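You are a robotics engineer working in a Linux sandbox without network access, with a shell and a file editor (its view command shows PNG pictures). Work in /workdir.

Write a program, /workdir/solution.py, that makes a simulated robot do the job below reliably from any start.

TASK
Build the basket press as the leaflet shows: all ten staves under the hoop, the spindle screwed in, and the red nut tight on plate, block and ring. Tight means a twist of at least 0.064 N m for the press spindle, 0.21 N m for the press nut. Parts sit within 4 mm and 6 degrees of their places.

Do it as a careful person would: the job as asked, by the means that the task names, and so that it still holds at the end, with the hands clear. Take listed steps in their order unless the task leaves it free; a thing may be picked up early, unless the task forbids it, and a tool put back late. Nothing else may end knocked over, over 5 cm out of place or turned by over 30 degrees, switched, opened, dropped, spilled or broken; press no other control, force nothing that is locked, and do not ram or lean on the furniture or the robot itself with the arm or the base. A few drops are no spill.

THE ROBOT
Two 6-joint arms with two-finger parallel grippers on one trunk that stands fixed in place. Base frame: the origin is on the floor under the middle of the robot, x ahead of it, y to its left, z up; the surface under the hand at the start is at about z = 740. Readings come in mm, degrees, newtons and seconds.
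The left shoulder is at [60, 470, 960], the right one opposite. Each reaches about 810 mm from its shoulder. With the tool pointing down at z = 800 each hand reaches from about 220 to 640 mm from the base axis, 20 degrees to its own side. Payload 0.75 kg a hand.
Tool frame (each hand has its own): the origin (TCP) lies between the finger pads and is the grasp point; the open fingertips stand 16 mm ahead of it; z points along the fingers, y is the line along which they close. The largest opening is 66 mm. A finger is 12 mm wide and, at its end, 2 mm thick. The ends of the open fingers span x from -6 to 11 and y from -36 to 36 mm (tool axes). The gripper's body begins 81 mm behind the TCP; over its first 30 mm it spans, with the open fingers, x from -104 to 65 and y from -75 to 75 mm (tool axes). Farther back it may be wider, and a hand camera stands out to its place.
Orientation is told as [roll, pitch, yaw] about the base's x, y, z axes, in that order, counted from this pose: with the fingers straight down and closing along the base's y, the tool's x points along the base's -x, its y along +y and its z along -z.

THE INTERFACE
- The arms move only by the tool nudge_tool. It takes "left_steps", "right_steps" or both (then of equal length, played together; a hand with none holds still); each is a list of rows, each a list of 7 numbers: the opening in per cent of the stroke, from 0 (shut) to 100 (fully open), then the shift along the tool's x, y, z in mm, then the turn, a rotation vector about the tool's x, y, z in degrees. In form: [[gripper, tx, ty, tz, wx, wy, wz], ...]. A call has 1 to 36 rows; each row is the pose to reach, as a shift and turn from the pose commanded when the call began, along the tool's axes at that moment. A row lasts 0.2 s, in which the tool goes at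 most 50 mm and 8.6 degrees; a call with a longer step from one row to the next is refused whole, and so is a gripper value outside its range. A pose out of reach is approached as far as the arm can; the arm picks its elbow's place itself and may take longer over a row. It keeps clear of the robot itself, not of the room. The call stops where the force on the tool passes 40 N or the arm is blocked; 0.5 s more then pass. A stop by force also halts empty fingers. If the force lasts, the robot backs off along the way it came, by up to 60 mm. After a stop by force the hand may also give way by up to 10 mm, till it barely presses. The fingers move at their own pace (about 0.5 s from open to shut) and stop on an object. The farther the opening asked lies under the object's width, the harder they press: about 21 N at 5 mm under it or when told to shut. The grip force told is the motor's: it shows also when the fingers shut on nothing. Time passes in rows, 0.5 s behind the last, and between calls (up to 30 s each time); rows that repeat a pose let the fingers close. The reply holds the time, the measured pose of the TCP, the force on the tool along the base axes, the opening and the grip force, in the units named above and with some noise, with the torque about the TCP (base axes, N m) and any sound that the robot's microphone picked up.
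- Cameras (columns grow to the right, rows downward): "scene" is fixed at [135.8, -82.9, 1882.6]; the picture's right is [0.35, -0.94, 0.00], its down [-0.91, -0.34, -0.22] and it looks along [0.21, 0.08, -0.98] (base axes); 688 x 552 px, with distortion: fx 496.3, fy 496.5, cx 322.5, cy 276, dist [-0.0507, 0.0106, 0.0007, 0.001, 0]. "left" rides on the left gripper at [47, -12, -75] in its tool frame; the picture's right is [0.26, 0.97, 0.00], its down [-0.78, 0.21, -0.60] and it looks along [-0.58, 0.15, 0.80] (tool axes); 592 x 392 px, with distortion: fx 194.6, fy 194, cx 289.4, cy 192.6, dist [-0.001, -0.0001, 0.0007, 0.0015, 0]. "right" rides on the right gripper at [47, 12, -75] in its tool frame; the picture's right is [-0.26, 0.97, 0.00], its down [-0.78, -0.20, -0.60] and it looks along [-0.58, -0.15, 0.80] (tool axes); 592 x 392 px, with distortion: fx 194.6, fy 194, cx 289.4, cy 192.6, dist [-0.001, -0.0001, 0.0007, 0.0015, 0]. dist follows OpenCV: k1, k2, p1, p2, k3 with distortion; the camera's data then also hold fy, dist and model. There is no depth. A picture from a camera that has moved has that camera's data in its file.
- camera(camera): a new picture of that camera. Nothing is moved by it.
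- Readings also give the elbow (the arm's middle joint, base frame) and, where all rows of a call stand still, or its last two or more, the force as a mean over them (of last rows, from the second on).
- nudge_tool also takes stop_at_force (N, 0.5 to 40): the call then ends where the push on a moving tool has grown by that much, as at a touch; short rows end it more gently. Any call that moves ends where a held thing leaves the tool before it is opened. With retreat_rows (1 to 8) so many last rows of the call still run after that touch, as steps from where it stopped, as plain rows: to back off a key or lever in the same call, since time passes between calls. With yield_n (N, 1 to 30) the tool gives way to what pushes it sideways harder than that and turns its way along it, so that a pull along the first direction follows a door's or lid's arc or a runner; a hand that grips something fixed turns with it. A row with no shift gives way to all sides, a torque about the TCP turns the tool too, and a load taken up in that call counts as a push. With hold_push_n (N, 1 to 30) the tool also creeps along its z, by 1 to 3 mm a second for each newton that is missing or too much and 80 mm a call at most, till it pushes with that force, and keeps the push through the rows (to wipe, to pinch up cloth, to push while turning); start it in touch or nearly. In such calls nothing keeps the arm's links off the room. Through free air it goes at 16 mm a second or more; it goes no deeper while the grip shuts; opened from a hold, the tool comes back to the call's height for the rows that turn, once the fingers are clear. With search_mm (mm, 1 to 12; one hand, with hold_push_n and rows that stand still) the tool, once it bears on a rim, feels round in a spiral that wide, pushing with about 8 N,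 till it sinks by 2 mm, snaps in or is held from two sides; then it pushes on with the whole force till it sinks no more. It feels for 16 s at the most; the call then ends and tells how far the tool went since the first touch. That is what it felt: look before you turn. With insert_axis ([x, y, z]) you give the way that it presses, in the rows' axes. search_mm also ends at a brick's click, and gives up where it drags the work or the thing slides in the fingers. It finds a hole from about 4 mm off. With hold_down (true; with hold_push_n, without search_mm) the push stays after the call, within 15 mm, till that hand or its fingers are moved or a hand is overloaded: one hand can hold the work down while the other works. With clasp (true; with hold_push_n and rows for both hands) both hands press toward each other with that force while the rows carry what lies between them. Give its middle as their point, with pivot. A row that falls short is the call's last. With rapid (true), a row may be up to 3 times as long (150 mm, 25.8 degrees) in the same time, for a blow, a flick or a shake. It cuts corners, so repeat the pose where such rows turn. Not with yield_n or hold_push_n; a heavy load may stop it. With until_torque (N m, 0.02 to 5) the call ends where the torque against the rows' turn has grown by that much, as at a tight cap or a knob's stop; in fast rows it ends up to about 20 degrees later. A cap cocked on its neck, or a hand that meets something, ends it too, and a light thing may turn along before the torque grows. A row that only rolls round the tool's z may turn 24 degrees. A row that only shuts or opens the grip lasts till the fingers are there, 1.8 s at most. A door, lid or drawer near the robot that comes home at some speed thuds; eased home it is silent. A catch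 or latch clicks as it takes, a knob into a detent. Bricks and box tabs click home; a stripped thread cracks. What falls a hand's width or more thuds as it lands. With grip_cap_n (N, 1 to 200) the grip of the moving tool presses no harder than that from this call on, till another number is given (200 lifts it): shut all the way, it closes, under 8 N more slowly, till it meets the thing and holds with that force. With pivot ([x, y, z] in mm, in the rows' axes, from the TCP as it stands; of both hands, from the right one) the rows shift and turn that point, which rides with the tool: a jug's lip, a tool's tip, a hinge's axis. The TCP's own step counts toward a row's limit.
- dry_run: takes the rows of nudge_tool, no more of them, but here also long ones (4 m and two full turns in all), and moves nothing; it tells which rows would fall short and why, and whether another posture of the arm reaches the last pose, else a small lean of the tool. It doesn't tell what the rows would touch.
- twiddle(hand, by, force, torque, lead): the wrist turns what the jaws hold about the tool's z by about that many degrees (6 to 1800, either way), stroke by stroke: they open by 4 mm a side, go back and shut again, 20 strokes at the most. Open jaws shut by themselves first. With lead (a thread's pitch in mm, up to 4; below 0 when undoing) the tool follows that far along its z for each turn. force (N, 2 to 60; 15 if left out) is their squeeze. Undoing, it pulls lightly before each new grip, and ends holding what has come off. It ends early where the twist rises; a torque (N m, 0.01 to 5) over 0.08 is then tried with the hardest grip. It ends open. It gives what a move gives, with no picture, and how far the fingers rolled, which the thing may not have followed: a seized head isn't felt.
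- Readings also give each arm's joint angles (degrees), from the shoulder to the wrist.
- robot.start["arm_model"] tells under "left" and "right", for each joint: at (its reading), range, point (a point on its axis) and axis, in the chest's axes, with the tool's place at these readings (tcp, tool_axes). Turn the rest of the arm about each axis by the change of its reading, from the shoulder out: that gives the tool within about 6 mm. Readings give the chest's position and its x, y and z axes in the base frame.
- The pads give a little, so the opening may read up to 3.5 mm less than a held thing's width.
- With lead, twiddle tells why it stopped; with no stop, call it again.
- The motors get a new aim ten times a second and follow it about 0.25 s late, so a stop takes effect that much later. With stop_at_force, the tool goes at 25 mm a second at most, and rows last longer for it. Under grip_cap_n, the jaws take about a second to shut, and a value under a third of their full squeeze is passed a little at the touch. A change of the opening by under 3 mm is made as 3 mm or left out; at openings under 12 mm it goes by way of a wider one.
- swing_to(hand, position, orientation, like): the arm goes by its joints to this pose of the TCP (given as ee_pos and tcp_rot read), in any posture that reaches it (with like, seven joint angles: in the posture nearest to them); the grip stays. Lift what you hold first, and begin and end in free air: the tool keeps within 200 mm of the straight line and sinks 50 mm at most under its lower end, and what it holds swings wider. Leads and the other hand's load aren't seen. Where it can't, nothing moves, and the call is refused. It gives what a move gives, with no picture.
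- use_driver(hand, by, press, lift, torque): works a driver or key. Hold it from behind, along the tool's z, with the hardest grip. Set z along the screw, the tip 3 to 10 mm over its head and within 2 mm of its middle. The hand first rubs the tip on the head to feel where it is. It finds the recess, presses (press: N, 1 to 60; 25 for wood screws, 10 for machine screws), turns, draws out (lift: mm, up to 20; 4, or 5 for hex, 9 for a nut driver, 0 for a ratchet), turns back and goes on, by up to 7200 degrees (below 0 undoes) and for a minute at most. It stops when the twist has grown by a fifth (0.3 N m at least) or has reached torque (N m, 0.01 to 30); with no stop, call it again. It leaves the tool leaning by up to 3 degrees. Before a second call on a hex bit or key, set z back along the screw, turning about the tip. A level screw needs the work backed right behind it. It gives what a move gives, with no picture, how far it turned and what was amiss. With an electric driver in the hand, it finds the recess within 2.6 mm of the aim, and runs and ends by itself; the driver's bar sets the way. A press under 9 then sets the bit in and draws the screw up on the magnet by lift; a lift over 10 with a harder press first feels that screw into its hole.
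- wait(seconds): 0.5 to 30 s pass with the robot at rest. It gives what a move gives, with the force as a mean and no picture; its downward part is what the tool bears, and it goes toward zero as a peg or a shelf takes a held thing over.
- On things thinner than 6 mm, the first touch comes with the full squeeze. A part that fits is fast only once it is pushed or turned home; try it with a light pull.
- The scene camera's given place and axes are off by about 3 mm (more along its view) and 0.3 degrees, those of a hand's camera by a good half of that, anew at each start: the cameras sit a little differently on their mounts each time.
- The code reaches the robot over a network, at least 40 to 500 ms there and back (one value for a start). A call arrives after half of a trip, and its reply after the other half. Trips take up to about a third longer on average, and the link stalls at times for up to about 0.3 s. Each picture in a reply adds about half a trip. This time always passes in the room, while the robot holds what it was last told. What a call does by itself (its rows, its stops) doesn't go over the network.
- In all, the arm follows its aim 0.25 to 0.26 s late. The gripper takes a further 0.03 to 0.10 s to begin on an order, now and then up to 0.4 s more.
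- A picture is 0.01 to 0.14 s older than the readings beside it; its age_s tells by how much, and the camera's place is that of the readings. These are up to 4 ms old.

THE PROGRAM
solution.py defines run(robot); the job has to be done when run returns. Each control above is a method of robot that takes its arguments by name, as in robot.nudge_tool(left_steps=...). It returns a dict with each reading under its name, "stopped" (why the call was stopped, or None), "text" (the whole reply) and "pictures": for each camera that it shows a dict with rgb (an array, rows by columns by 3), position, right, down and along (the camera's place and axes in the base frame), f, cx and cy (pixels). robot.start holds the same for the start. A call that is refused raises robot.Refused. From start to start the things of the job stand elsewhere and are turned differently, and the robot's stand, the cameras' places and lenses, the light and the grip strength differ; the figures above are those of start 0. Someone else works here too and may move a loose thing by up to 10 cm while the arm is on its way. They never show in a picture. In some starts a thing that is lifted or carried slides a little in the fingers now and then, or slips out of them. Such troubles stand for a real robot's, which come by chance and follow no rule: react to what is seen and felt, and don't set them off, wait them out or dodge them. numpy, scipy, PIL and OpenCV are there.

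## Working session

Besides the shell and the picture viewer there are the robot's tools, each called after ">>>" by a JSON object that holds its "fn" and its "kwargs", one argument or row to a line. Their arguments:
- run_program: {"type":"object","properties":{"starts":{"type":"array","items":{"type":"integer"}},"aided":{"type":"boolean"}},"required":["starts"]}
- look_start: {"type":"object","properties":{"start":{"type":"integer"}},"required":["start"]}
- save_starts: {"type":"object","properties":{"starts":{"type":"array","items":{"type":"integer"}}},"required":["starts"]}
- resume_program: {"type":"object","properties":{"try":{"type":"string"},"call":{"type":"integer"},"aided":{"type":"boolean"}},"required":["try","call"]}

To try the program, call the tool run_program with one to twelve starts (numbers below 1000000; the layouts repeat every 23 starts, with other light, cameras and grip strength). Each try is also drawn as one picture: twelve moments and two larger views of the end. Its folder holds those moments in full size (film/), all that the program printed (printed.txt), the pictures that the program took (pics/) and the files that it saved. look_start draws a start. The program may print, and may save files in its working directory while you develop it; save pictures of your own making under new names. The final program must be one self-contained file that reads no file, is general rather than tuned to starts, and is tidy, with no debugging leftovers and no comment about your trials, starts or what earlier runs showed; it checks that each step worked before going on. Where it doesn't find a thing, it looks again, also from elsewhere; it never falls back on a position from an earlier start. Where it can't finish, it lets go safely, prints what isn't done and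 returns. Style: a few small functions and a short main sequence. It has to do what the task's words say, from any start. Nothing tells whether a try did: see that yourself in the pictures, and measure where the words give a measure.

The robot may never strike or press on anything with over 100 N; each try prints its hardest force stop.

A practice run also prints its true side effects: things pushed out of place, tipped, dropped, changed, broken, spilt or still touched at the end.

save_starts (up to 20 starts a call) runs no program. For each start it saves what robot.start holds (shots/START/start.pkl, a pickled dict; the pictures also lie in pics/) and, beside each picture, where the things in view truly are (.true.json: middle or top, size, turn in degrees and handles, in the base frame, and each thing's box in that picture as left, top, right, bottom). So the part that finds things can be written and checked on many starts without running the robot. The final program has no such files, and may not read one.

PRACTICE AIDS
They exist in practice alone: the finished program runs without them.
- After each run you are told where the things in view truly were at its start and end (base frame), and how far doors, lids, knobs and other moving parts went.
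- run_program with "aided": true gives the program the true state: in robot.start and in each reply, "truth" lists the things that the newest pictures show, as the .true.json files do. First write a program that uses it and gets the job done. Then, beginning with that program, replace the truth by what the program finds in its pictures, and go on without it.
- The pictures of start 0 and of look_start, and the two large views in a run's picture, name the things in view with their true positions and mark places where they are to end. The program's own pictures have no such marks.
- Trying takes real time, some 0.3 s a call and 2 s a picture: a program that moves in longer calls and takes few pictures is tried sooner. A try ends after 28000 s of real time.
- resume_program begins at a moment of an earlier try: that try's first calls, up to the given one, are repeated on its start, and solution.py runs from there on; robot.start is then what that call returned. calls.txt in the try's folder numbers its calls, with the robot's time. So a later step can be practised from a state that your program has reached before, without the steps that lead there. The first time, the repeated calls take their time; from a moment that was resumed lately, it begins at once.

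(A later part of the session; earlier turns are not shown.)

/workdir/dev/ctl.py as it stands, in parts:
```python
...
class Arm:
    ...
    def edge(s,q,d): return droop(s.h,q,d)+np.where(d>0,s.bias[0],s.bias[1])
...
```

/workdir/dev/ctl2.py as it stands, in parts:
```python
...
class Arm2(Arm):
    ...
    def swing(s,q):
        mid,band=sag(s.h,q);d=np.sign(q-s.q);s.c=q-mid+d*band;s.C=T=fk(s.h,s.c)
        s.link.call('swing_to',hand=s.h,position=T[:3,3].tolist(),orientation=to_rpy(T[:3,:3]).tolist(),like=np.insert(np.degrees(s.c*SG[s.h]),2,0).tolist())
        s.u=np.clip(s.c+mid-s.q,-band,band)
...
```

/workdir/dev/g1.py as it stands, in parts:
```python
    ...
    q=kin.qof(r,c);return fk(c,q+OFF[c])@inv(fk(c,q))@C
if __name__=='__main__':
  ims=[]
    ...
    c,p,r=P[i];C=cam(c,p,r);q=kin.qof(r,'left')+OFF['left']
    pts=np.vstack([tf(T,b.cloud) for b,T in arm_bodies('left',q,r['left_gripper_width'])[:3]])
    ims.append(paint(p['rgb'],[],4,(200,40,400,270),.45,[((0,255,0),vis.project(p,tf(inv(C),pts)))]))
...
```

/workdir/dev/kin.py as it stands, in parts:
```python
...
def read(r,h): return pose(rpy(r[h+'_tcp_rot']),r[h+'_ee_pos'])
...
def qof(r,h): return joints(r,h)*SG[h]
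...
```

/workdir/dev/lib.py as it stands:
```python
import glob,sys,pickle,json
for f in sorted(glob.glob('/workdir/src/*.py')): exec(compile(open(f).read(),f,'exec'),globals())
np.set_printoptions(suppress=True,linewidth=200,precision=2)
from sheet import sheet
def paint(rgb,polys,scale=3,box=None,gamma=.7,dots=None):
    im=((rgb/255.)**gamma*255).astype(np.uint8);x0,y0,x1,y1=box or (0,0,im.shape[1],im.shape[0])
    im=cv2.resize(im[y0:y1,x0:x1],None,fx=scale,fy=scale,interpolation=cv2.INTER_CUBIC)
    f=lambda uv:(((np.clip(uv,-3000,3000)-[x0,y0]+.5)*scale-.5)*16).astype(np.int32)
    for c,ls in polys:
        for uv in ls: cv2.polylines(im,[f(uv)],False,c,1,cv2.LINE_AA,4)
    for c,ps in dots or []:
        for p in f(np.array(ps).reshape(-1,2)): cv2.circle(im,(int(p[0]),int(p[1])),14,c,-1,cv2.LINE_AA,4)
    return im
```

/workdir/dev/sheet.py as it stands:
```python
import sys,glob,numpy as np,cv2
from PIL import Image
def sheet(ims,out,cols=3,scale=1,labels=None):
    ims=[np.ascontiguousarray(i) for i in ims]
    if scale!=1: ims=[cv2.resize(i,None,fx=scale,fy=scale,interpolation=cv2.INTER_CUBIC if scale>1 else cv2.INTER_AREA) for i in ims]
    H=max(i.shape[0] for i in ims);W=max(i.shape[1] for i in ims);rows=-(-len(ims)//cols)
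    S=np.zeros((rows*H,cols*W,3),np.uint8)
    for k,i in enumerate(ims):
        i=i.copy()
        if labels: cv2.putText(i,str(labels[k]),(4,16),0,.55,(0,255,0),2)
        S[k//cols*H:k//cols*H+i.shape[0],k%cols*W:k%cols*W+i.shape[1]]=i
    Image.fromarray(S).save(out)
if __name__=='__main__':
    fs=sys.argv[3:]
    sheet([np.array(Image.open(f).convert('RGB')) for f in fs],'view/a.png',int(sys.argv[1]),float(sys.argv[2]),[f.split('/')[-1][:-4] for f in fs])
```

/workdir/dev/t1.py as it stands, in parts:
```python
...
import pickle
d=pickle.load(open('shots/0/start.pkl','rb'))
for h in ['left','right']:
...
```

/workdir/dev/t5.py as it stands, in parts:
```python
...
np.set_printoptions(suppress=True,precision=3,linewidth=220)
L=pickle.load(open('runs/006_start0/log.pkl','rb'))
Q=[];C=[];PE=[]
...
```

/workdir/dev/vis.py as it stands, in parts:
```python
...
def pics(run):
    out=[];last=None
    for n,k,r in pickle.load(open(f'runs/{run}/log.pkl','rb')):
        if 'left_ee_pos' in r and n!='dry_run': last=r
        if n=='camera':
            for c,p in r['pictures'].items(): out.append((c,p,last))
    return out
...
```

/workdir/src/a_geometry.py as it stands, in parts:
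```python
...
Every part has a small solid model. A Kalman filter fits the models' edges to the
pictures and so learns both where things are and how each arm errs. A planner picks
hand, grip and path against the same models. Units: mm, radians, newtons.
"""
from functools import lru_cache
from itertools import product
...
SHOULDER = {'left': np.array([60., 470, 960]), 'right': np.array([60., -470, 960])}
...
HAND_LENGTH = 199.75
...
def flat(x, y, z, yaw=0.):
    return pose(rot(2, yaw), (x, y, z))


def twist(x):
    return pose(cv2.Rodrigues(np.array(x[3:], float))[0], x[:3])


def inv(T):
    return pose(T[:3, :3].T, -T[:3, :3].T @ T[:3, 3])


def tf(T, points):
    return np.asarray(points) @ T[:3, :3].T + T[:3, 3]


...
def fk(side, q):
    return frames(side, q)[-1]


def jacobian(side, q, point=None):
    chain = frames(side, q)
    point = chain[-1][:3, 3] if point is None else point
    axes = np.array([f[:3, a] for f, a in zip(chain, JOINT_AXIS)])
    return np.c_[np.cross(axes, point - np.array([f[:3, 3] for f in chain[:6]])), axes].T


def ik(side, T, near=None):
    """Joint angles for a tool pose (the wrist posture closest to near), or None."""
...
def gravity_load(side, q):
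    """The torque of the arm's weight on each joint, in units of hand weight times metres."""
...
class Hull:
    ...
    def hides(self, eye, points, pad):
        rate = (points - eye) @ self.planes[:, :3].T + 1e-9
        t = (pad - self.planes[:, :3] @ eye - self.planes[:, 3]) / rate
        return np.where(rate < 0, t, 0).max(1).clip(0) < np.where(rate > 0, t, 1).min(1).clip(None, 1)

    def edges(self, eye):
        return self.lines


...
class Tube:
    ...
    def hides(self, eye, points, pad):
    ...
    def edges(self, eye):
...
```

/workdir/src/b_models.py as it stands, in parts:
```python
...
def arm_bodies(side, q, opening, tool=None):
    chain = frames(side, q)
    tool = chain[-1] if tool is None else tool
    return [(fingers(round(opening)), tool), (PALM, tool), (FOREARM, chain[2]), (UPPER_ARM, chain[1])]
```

View /workdir/view/a.png

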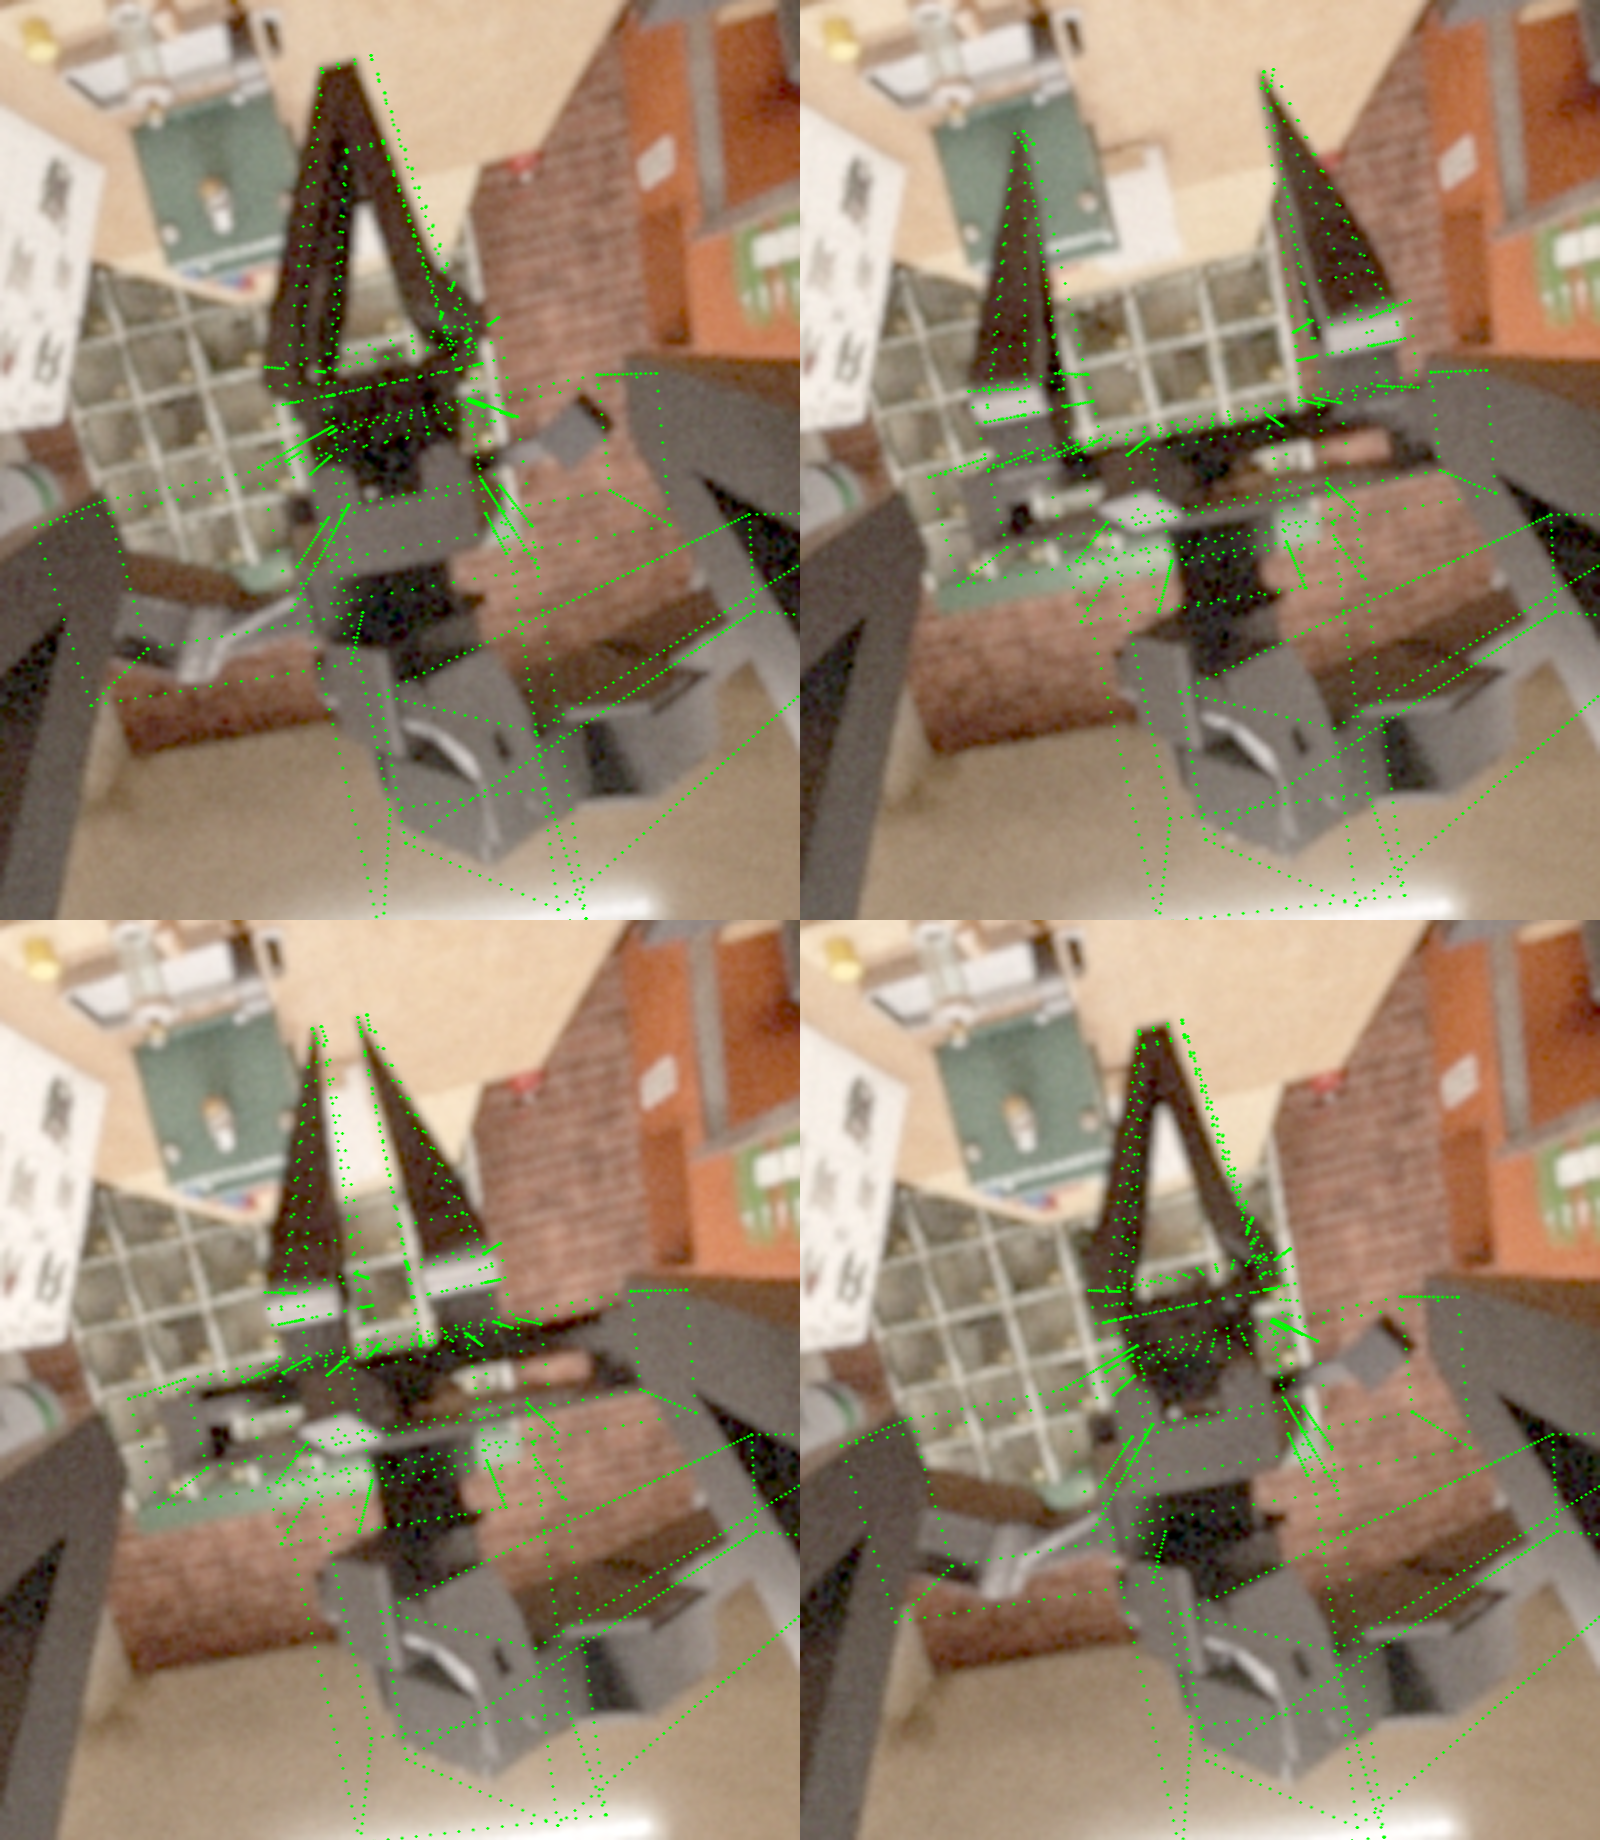

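```bash
cd /workdir && cat > src/c_vision.py <<'E'
# ---------------------------------------------------------------- what is known, and how well

def adjoint(T):
    """Turns a small motion given in the frame T into one about the base's origin."""
    R = T[:3, :3]
    return np.block([[R, np.cross(T[:3, 3], R.T).T], [np.zeros((3, 3)), R]])


class Belief:
    """Mean and covariance of all the small errors."""

    def __init__(self):
        self.x, self.P = np.zeros(0), np.zeros((0, 0))

    def add(self, size):
        self.x, self.P = np.pad(self.x, (0, size)), np.pad(self.P, (0, size))
        return np.arange(len(self.x) - size, len(self.x))

    def fade(self, index, sigma, keep=0.):
        """Keeps only that share of what was known of these errors."""
        self.x[index] *= keep
        self.P[index] *= keep
        self.P[:, index] *= keep
        self.P[index, index] += (1 - keep ** 2) * np.square(sigma)


class Frame:
    """A pose that is known up to a small error, alone or riding on a parent."""

    def __init__(self, belief):
        self.belief, self.index = belief, belief.add(6)
        self.parent = self.pivot = self.rest = None

    def put(self, T, sigma, parent=None, pivot=None):
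        """Sets the pose within the parent; sigma (mm, degrees) counts in the frame pivot."""
        self.parent, self.pivot = parent, T if pivot is None else pivot
        self.rest = inv(self.pivot) @ T
        self.belief.fade(self.index, np.r_[sigma[:3], radians(sigma[3:])])

    def local(self):
        return self.pivot @ twist(self.belief.x[self.index]) @ self.rest

    def pose(self):
        return self.parent.pose() @ self.local() if self.parent else self.local()

    def motion(self):
        """How this frame moves with each error."""
        M = self.parent.motion() if self.parent else np.zeros((6, len(self.belief.x)))
        M[:, self.index] += adjoint(self.pose() @ inv(self.rest))
        return M


class Thing(Frame):
    def __init__(self, belief, kind):
        super().__init__(belief)
        self.kind, self.body = kind, BODIES[kind]


class Linkage:
    """Where a hand truly is: joints have offsets, bend under load and have play."""
    SIGMA = radians([.4, .5, .6, 1.2, 2, 1.5, .2, .3, 8, 8, 25, .4, .4, .4])
    STRAY = np.r_[.5, .5, .5, radians([.25, .25, .3])]

    def __init__(self, belief, side, q):
        self.belief, self.side, self.q = belief, side, q
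        self.index, self.stray = belief.add(14), belief.add(6)
        belief.fade(self.index, self.SIGMA)
        belief.fade(self.stray, self.STRAY)

    def note(self, q):
        self.belief.fade(self.stray, self.STRAY, np.exp(-norm(q - self.q) / .8))
        self.q = q

    def basis(self, q):
        load = gravity_load(self.side, q)
        return np.c_[np.eye(6), np.diag(load)[:, 1:], np.diag(np.tanh(load / [1, 1, 1, .01, .01, .004]))[:, 3:]]

    def pose(self, q=None):
        q, x = self.q if q is None else q, self.belief.x
        wrist = pose(p=(0, 0, -HAND_LENGTH))
        return fk(self.side, q + self.basis(q) @ x[self.index]) @ wrist @ twist(x[self.stray]) @ inv(wrist)

    def motion(self):
        M = np.zeros((6, len(self.belief.x)))
        M[:, self.index] = jacobian(self.side, self.q, np.zeros(3)) @ self.basis(self.q)
        M[:, self.stray] = adjoint(self.pose() @ pose(p=(0, 0, -HAND_LENGTH)))
        return M

    def solve(self, T, near=None):
        """The joint readings at which the tool truly stands at T, or None."""
        q = ik(self.side, T, self.q if near is None else near)
        for _ in range(2):
            if q is not None:
                q = ik(self.side, T @ inv(self.pose(q)) @ fk(self.side, q), q)
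        return q


# ---------------------------------------------------------------- pictures

def camera_pose(picture):
    axes = np.array([picture['right'], picture['down'], picture['along']]).T
    return pose(Rotation.from_matrix(axes).as_matrix(), picture['position'])


class View:
    """One picture, with the frame of its camera and a list of what may hide things."""

    def __init__(self, picture, camera, occluders):
        self.picture, self.camera, self.occluders = picture, camera, occluders
        self.image = cv2.GaussianBlur(picture['rgb'].astype(np.float32), (0, 0), .6)

    def project(self, points, C):
        p, local = self.picture, tf(inv(C), points)
        x, y = (local[..., i] / np.maximum(local[..., 2], 1.) for i in (0, 1))
        k1, k2, p1, p2, _ = p['dist']
        r = np.minimum(x * x + y * y, 4)
        radial = 1 + k1 * r + k2 * r * r
        return np.stack([p['f'] * (x * radial + 2 * p1 * x * y + p2 * (r + 2 * x * x)) + p['cx'],
                         p['fy'] * (y * radial + p1 * (r + 2 * y * y) + 2 * p2 * x * y) + p['cy']], -1)

    def inside(self, uv):
        return ((uv > 3) & (uv < np.array(self.image.shape[1::-1]) - 4)).all(-1)

    def sample(self, uv, image=None):
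        maps = uv.reshape(len(uv), -1, 2).astype(np.float32)
        image = self.image if image is None else image
        return cv2.remap(image, maps, None, cv2.INTER_CUBIC, borderMode=cv2.BORDER_REPLICATE).reshape(*uv.shape[:-1], -1)

    def pieces(self, body, T, C, length=7):
        """Short pieces of the edges that the body doesn't hide itself: three points each, in its frame."""
        eye, out = tf(inv(T), C[:3, 3]), []
        for line in (np.asarray(line) for solid in body.solids for line in solid.edges(eye)):
            n = int(np.clip(norm(np.diff(self.project(tf(T, line), C), axis=0), axis=1).sum() / length + .5, 1, 48))
            at = (np.arange(n)[:, None] + [.22, .5, .78]) / n * (len(line) - 1)
            out.append(np.stack([np.interp(at, range(len(line)), line[:, i]) for i in range(3)], -1))
        out = np.vstack(out)
        return out[~np.any([s.hides(eye, out[:, 1], -.6) for s in body.solids], axis=0)]

    def in_sight(self, points, C, skip=()):
        eye, seen = C[:3, 3], self.inside(self.project(points, C))
        for body, T, owner in self.occluders():
            ray, to = points - eye, tf(T, body.middle) - eye
            along = (ray @ to / (ray * ray).sum(1)).clip(0, 1)
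            near = seen & (norm(along[:, None] * ray - to, axis=1) < body.radius + 2)
            if owner not in skip and near.any():
                pad = .8 if isinstance(owner, Linkage) else -.3
                hidden = [s.hides(tf(inv(T), eye), tf(inv(T), points[near]), pad) for s in body.solids]
                seen[near] = ~np.any(hidden, axis=0)
        return seen

    def edgelets(self, things):
        """Pixels, normals, sensitivity to every error, scale (px per mm) and owner of the visible pieces."""
        C, moved, out = self.camera.pose(), self.camera.motion(), []
        for k, thing in enumerate(things):
            T = thing.pose()
            points = tf(T, self.pieces(thing.body, T, C))
            uv = self.project(points, C)
            keep = self.in_sight(points[:, 1], C, [thing]) & (norm(uv[:, 2] - uv[:, 0], axis=1) > 1)
            middle, uv = points[keep, 1], uv[keep]
            normal = (uv[:, 2] - uv[:, 0])[:, ::-1] * [1, -1]
            normal /= norm(normal, axis=1, keepdims=True)
            pull = ((self.project(middle[:, None] + .01 * np.eye(3), C) - uv[:, 1:2]) * normal[:, None]).sum(2) / .01
            H = np.c_[pull, np.cross(middle, pull)] @ (thing.motion() - moved)
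            out.append((uv, normal, H, norm(pull, axis=1), np.full(len(uv), k)))
        return [np.concatenate(column) for column in zip(*out)]

    def contrast(self, uv, normal, reach):
        """Offsets across each piece, and the colour step there as a multiple of the least that counts."""
        s = np.arange(-reach - .5, reach + .6, .5)
        colour = self.sample(uv[:, :, None] + s[:, None] * normal[:, None, None]).mean(1)
        return s[1:-1], norm(colour[:, 2:] - colour[:, :-2], axis=2) / (3 + .025 * colour[:, 1:-1].mean(2))

    def search(self, uv, normal, A, rng):
        """The errors, in units of sigma, under which the most pieces fall on edges."""
        U, S, V = np.linalg.svd(A, full_matrices=False)
        wide = S / np.sqrt(len(A)) > .25
        if not wide.any():
            return np.zeros(A.shape[1])
        B, V = (U * S)[:, wide], V[wide]
        reach = int(np.clip(3.5 * np.percentile(norm(B, axis=1), 90), 3, 40))
        step = self.contrast(uv, normal, reach)[1]
        step = step / (step + 2.5)
        step = (step - cv2.blur(step, (17, 1))).astype(np.float32)
        rows, pixel = np.arange(len(A)), np.sqrt(len(A)) / S[wide]
        swarm = np.r_[np.zeros((1, len(V))), rng.normal(size=(2500, len(V))) * 1.3]
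        for blur, kept in ((1.2, 60), (1, 30), (.7, 15), (.4, 8), (.2, 1)):
            at = np.rint(2 * (swarm @ B.T + reach)).astype(int).clip(0, 4 * reach)
            score = cv2.GaussianBlur(step, (11, 1), 2 * blur)[rows, at].sum(1) - .2 * (swarm ** 2).sum(1)
            best = swarm[np.argsort(-score)[:kept]]
            jitter = np.minimum(pixel * 1.2 * blur, .5)
            swarm = np.r_[best, best[rng.integers(kept, size=700)] + rng.normal(size=(700, len(V))) * jitter]
        return best[0] @ V

    def peaks(self, uv, normal):
        """For each piece the offset and strength of the nearest edge."""
        s, step = self.contrast(uv, normal, 3)
        before, here, after = step[:, :-2], step[:, 1:-1], step[:, 2:]
        merit = np.where((here >= before) & (here > after), np.sqrt(here) * np.exp(-s[1:-1] ** 2 / 3), 0)
        rows, i = np.arange(len(uv)), merit.argmax(1)
        a, b, c = before[rows, i], here[rows, i], after[rows, i]
        return s[i + 1] + (.25 * (c - a) / np.maximum(2 * b - a - c, 1e-6)).clip(-.3, .3), b * (merit[rows, i] > 0)

    def fit(self, things, least=.45, commit=True):
        """Fits the things' edges. Returns the share of them found, and learns from them if that is enough."""
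        belief = self.camera.belief
        start, rng = belief.x.copy(), np.random.default_rng(0)
        uv, normal, H, scale, owner = self.edgelets(things)
        if len(uv) < 6:
            return None
        used = np.flatnonzero(abs(H).max(0) > 1e-6)
        values, vectors = np.linalg.eigh(belief.P[np.ix_(used, used)] * np.outer(*[abs(H[:, used]).max(0)] * 2))
        vectors, values = vectors[:, values > 1e-6], values[values > 1e-6]
        root = belief.P[:, used] @ (abs(H[:, used]).max(0)[:, None] * vectors / np.sqrt(values))
        z = self.search(uv, normal, H @ root, rng)
        for _ in range(3):
            belief.x = start + root @ z
            uv, normal, H, scale, owner = self.edgelets(things)
            if len(uv) < 6:
                belief.x = start
                return None
            offset, strength = self.peaks(uv, normal)
            A, left, spread = H @ root, offset, np.hypot(.3, .2 * scale)
            wanted = offset + A @ z
            for _ in range(4):
                weight = strength ** 2 / (strength ** 2 + 3) / (1 + (left / (1.5 * spread)) ** 2) ** 2 / (1.5 * spread) ** 2
                information = np.eye(len(z)) + A.T @ (weight[:, None] * A)
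                z = np.linalg.solve(information, A.T @ (weight * wanted))
                left = wanted - A @ z
        found = (strength > 1) & (abs(left) < 2 * spread)
        self.last = Fit(found.mean(), found.sum(), norm(z), uv[:, 1], normal, offset, found, owner)
        belief.x = start
        if found.mean() >= least and commit:
            belief.x = start + root @ z
            belief.P = belief.P - root @ (np.eye(len(z)) - np.linalg.inv(information)) @ root.T
        return found.mean()
E
sed -i 's/^from functools import lru_cache/from collections import namedtuple\nfrom functools import lru_cache/' src/a_geometry.py
sed -i "s/^class View:/Fit = namedtuple('Fit', 'share count surprise uv normal offset found owner')\n\n\nclass View:/" src/c_vision.py
cat > dev/g2.py <<'E'
from lib import *
import vis,kin,time
def setup():
    B=Belief();W={}
    L={h:Linkage(B,h,np.array([0,0,1.5,0,1.,0])) for h in SHOULDER};cam={}
    r=pickle.load(open('shots/0/start.pkl','rb'))
    for h in L: cam[h]=Frame(B);cam[h].put(inv(kin.read(r,h))@camera_pose(r['pictures'][h]),[1,1,1,.12,.12,.12],L[h])
    cam['scene']=Frame(B);cam['scene'].put(camera_pose(r['pictures']['scene']),[2.5,2.5,5,.25,.25,.25])
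    def add(n,kind,T,s,parent=None): W[n]=Thing(B,kind);W[n].put(T,s,parent)
    st=lambda xy,yaw:[xy,xy,.2,.1,.1,yaw]
    add('base','base',flat(545,42,740),st(3,2))
    add('rack','rack',flat(443,256,740,radians(-91)),st(.4,.3))
    for i,S in enumerate(SLOTS): add(f's{i}','stave',S,[.3,.3,.1,.1,.2,.3],W['rack'])
    for k,x,y,a in (('hoop',598,-126,0),('plate',739,-366,0),('block',306,-347,0),('ring',333,-151,0),('nut',407,50,139),('holder',482,-315,-93)): add(k,k,flat(x,y,740,radians(a)),st(.35,.5))
    add('spindle','spindle',flat(0,0,6),[.2,.2,.1,.1,.1,.1],W['holder'])
    return B,W,L,cam
def mkview(S,c,p,r):
    B,W,L,cam=S
    for h in L:
        q=kin.qof(r,h)
        if h==c: q=ik(h,camera_pose(p)@inv(cam[h].pivot),q)
        L[h].note(q)
    def occ():
        out=[(t.body,t.pose(),t) for t in W.values()]
        for h in L:
            ab=arm_bodies(h,L[h].q,r[h+'_gripper_width'],L[h].pose());out+=[(b,T,L[h]) for b,T in (ab[:1] if h==c else ab)]
        return out
    return View(p,cam[c],occ)
def fitpic(v,scale=2,box=None,fits=()):
    dots=[]
    for f in fits: dots+=[((0,255,0),f.uv[f.found]),((255,0,255),f.uv[~f.found])]
    return paint(v.picture['rgb'],[],scale,box,.7,dots)
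if __name__=='__main__':
    S=setup();B,W,L,cam=S;ims=[];lab=[]
    for run in ('006_start0','007_start0'):
      for i,(c,p,r) in enumerate(vis.pics(run)):
        v=mkview(S,c,p,r);t=time.time();a=v.fit([W['base']]);fits=[v.last] if a is not None else []
        if a is not None: print(run,i,c,'base %.2f n=%d z=%.1f'%(a,v.last.count,v.last.surprise),W['base'].pose()[:3,3],'%.2fs'%(time.time()-t))
        a=v.fit([W[f's{i}'] for i in range(10)])
        if a is not None: print('      staves %.2f n=%d z=%.1f'%(a,v.last.count,v.last.surprise));fits.append(v.last)
        ims.append(fitpic(v,1.5,(100,0,500,260),fits));lab.append(i)
    for h in L: print(np.degrees(B.x[L[h].index]),B.x[cam[h].index][:3])
    sheet(ims[:12],'view/a.png',3,1,lab);pickle.dump((B.x,B.P),open('dev/B0.pkl','wb'))
E
python3 dev/g2.py
```

```text
006_start0 0 left base 0.94 n=103 z=1.6 [543.49  40.4  740.  ] 0.06s
006_start0 1 left base 0.95 n=105 z=0.6 [543.43  40.27 740.  ] 0.04s
006_start0 2 left base 0.96 n=106 z=0.4 [543.38  40.3  740.  ] 0.04sTraceback (most recent call last):
  File "/workdir/dev/g2.py", line 36, in <module>
    for i,(c,p,r) in enumerate(vis.pics(run)):
                               ~~~~~~~~^^^^^
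  File "/workdir/dev/vis.py", line 21, in pics
    for n,k,r in pickle.load(open(f'runs/{run}/log.pkl','rb')):
                             ~~~~^^^^^^^^^^^^^^^^^^^^^^^^^^^^
FileNotFoundError: [Errno 2] No such file or directory: 'runs/007_start0/log.pkl'
```

View /workdir/view/a.png

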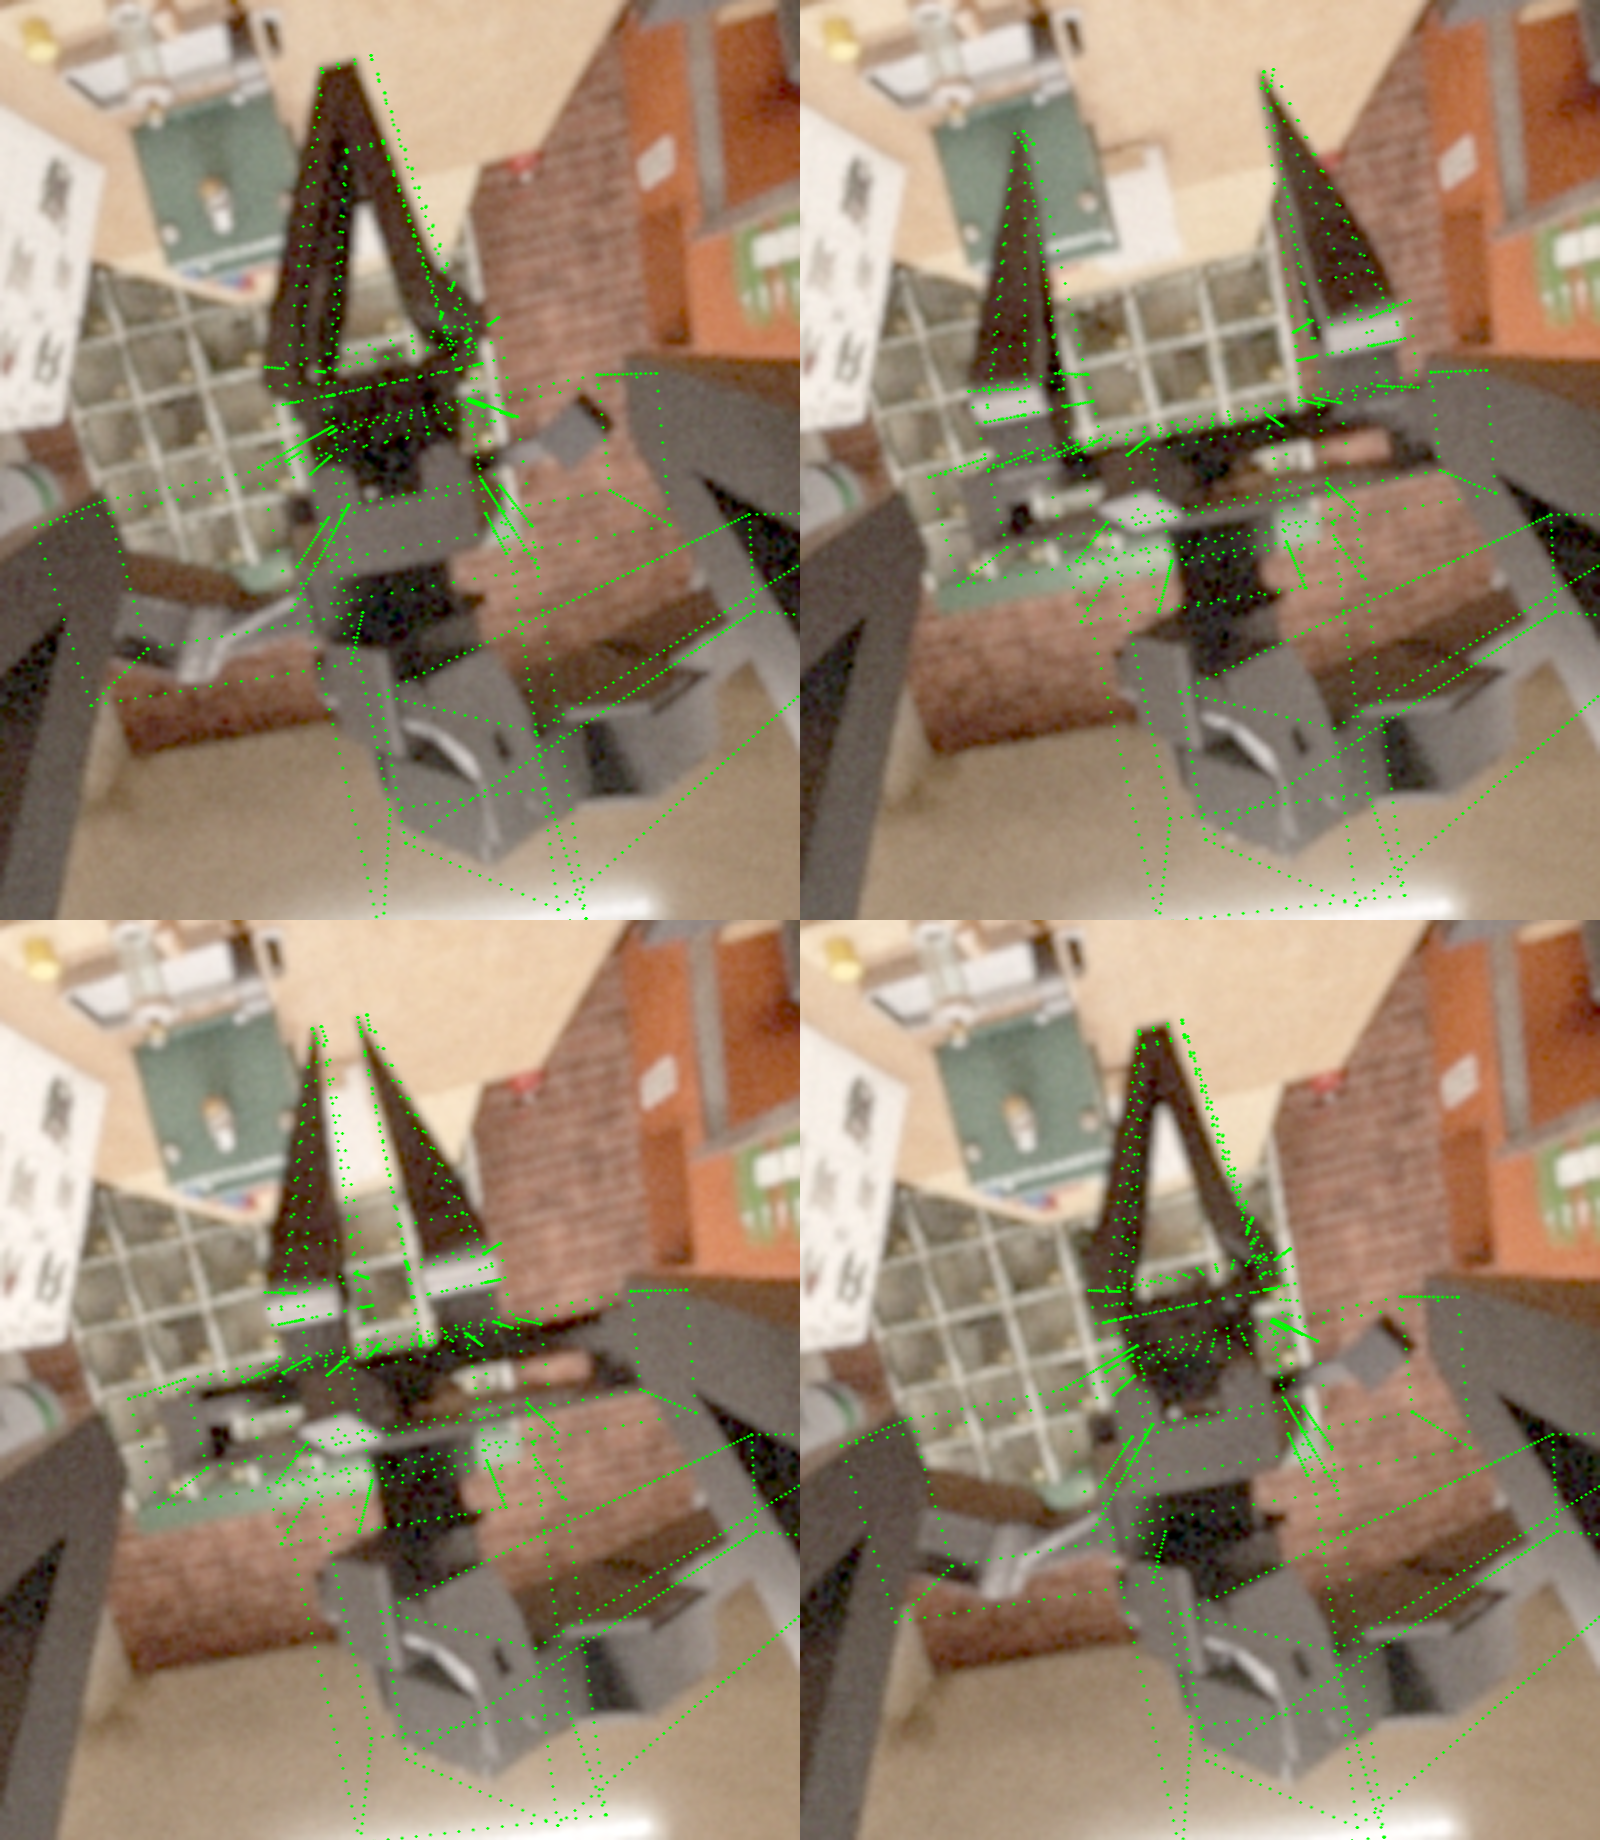

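```bash
cd /workdir && ls runs/*/log.pkl && sed -i "s/('006_start0','007_start0')/('004_start0','005_start0','006_start0','008_start0')/; s/ims\[:12\]/ims[:24:2]/; s/3,1,lab)/3,1,lab[:24:2])/" dev/g2.py && python3 dev/g2.py
```

```text
runs/004_start0/log.pkl
runs/005_start0/log.pkl
runs/006_start0/log.pkl
runs/008_start0/log.pkl
runs/009_start0/log.pkl
runs/010_start0/log.pkl
runs/012_start0/log.pkl
runs/013_start0/log.pklTraceback (most recent call last):
  File "/workdir/dev/g2.py", line 36, in <module>
    for i,(c,p,r) in enumerate(vis.pics(run)):
                               ~~~~~~~~^^^^^
  File "/workdir/dev/vis.py", line 21, in pics
    for n,k,r in pickle.load(open(f'runs/{run}/log.pkl','rb')):
        ^^^^^
ValueError: not enough values to unpack (expected 3, got 2)
```

```bash
cd /workdir && grep -n "pics(\|log.pkl" dev/ba*.py | head; sed -i "s/('004_start0','005_start0','006_start0','008_start0')/('005_start0','006_start0','008_start0')/" dev/g2.py && python3 dev/g2.py
```

```text
dev/ba.py:60:    for c,p,r in pics('005_start0'):
005_start0 0 scene base 0.81 n=117 z=2.6 [542.99  41.73 740.02] 0.05s
      staves 0.75 n=85 z=2.0
005_start0 1 left base 0.83 n=178 z=2.2 [542.45  37.23 740.02] 0.07s
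005_start0 2 left base 0.84 n=157 z=2.2 [542.79  37.36 740.02] 0.07s
      staves 0.63 n=67 z=3.3
005_start0 3 left base 0.87 n=180 z=1.8 [542.28  37.28 739.79] 0.05s
      staves 0.65 n=44 z=3.5
005_start0 4 left base 0.82 n=179 z=1.5 [543.26  37.49 739.68] 0.06s
005_start0 5 left base 0.79 n=23 z=0.6 [543.3   37.51 739.68] 0.04s
      staves 0.82 n=31 z=1.2
005_start0 6 left base 0.85 n=189 z=1.0 [543.38  37.52 739.67] 0.07s
005_start0 7 left base 0.89 n=189 z=0.8 [543.45  37.55 739.66] 0.07s
      staves 0.00 n=0 z=0.0
005_start0 8 left base 0.80 n=157 z=0.9 [543.42  37.55 739.67] 0.06s
      staves 0.00 n=0 z=0.1
005_start0 9 left base 0.68 n=127 z=1.3 [543.4   37.62 739.67] 0.06s
      staves 0.31 n=28 z=1.0
005_start0 10 left base 0.69 n=128 z=1.8 [543.39  37.66 739.67] 0.06s
      staves 0.14 n=31 z=2.0
005_start0 11 left base 0.86 n=188 z=1.3 [543.5   37.75 739.68] 0.07s
      staves 0.33 n=3 z=0.3
005_start0 12 left base 0.95 n=195 z=0.6 [543.55  37.76 739.67] 0.06s
      staves 0.15 n=5 z=0.3
005_start0 13 right base 0.84 n=187 z=2.8 [542.94  37.31 739.67] 0.07s
      staves 0.25 n=25 z=1.7
005_start0 14 right base 0.73 n=140 z=1.1 [542.98  37.35 739.67] 0.06s
      staves 0.16 n=12 z=1.3
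005_start0 15 right base 0.78 n=164 z=1.6 [542.95  37.35 739.68] 0.07s
      staves 0.05 n=5 z=1.2
005_start0 16 right base 0.80 n=178 z=2.8 [542.91  37.33 739.69] 0.07s
      staves 0.35 n=6 z=0.2
005_start0 17 right base 0.48 n=76 z=1.9 [542.94  37.32 739.7 ] 0.06s
      staves 0.19 n=14 z=0.4
005_start0 18 right base 0.81 n=171 z=1.2 [543.01  37.36 739.7 ] 0.06s
      staves 0.25 n=5 z=0.1
005_start0 19 right base 0.76 n=162 z=1.3 [543.04  37.35 739.7 ] 0.07s
      staves 0.14 n=13 z=0.2
005_start0 20 scene base 0.80 n=115 z=0.8 [543.05  37.42 739.7 ] 0.04s
      staves 0.05 n=4 z=0.2
006_start0 0 left base 0.97 n=105 z=1.6 [543.02  37.44 739.7 ] 0.06s
006_start0 1 left base 0.95 n=105 z=0.7 [543.    37.45 739.7 ] 0.05s
006_start0 2 left base 0.98 n=107 z=0.5 [542.98  37.45 739.7 ] 0.05s
      staves 0.59 n=46 z=0.7
008_start0 1 scene base 0.76 n=91 z=0.3 [543.02  37.5  739.71] 0.04s
      staves 0.59 n=46 z=0.5
008_start0 3 scene base 0.77 n=95 z=0.3 [543.01  37.51 739.71] 0.04s
      staves 0.56 n=44 z=0.5
008_start0 5 scene base 0.79 n=97 z=0.3 [543.    37.53 739.71] 0.04s
      staves 0.56 n=44 z=0.4
008_start0 7 scene base 0.78 n=93 z=0.2 [542.98  37.54 739.71] 0.04s
      staves 0.80 n=8 z=0.3Traceback (most recent call last):
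  File "/workdir/dev/g2.py", line 39, in <module>
    a=v.fit([W[f's{i}'] for i in range(10)])
  File "/workdir/src/c_vision.py", line 217, in fit
    z = self.search(uv, normal, H @ root, rng)
  File "/workdir/src/c_vision.py", line 178, in search
    U, S, V = np.linalg.svd(A, full_matrices=False)
              ~~~~~~~~~~~~~^^^^^^^^^^^^^^^^^^^^^^^^
    u, s, vh = gufunc(a, signature=signature)
               ~~~~~~^^^^^^^^^^^^^^^^^^^^^^^^
    raise LinAlgError("SVD did not converge")
numpy.linalg.LinAlgError: SVD did not converge
```

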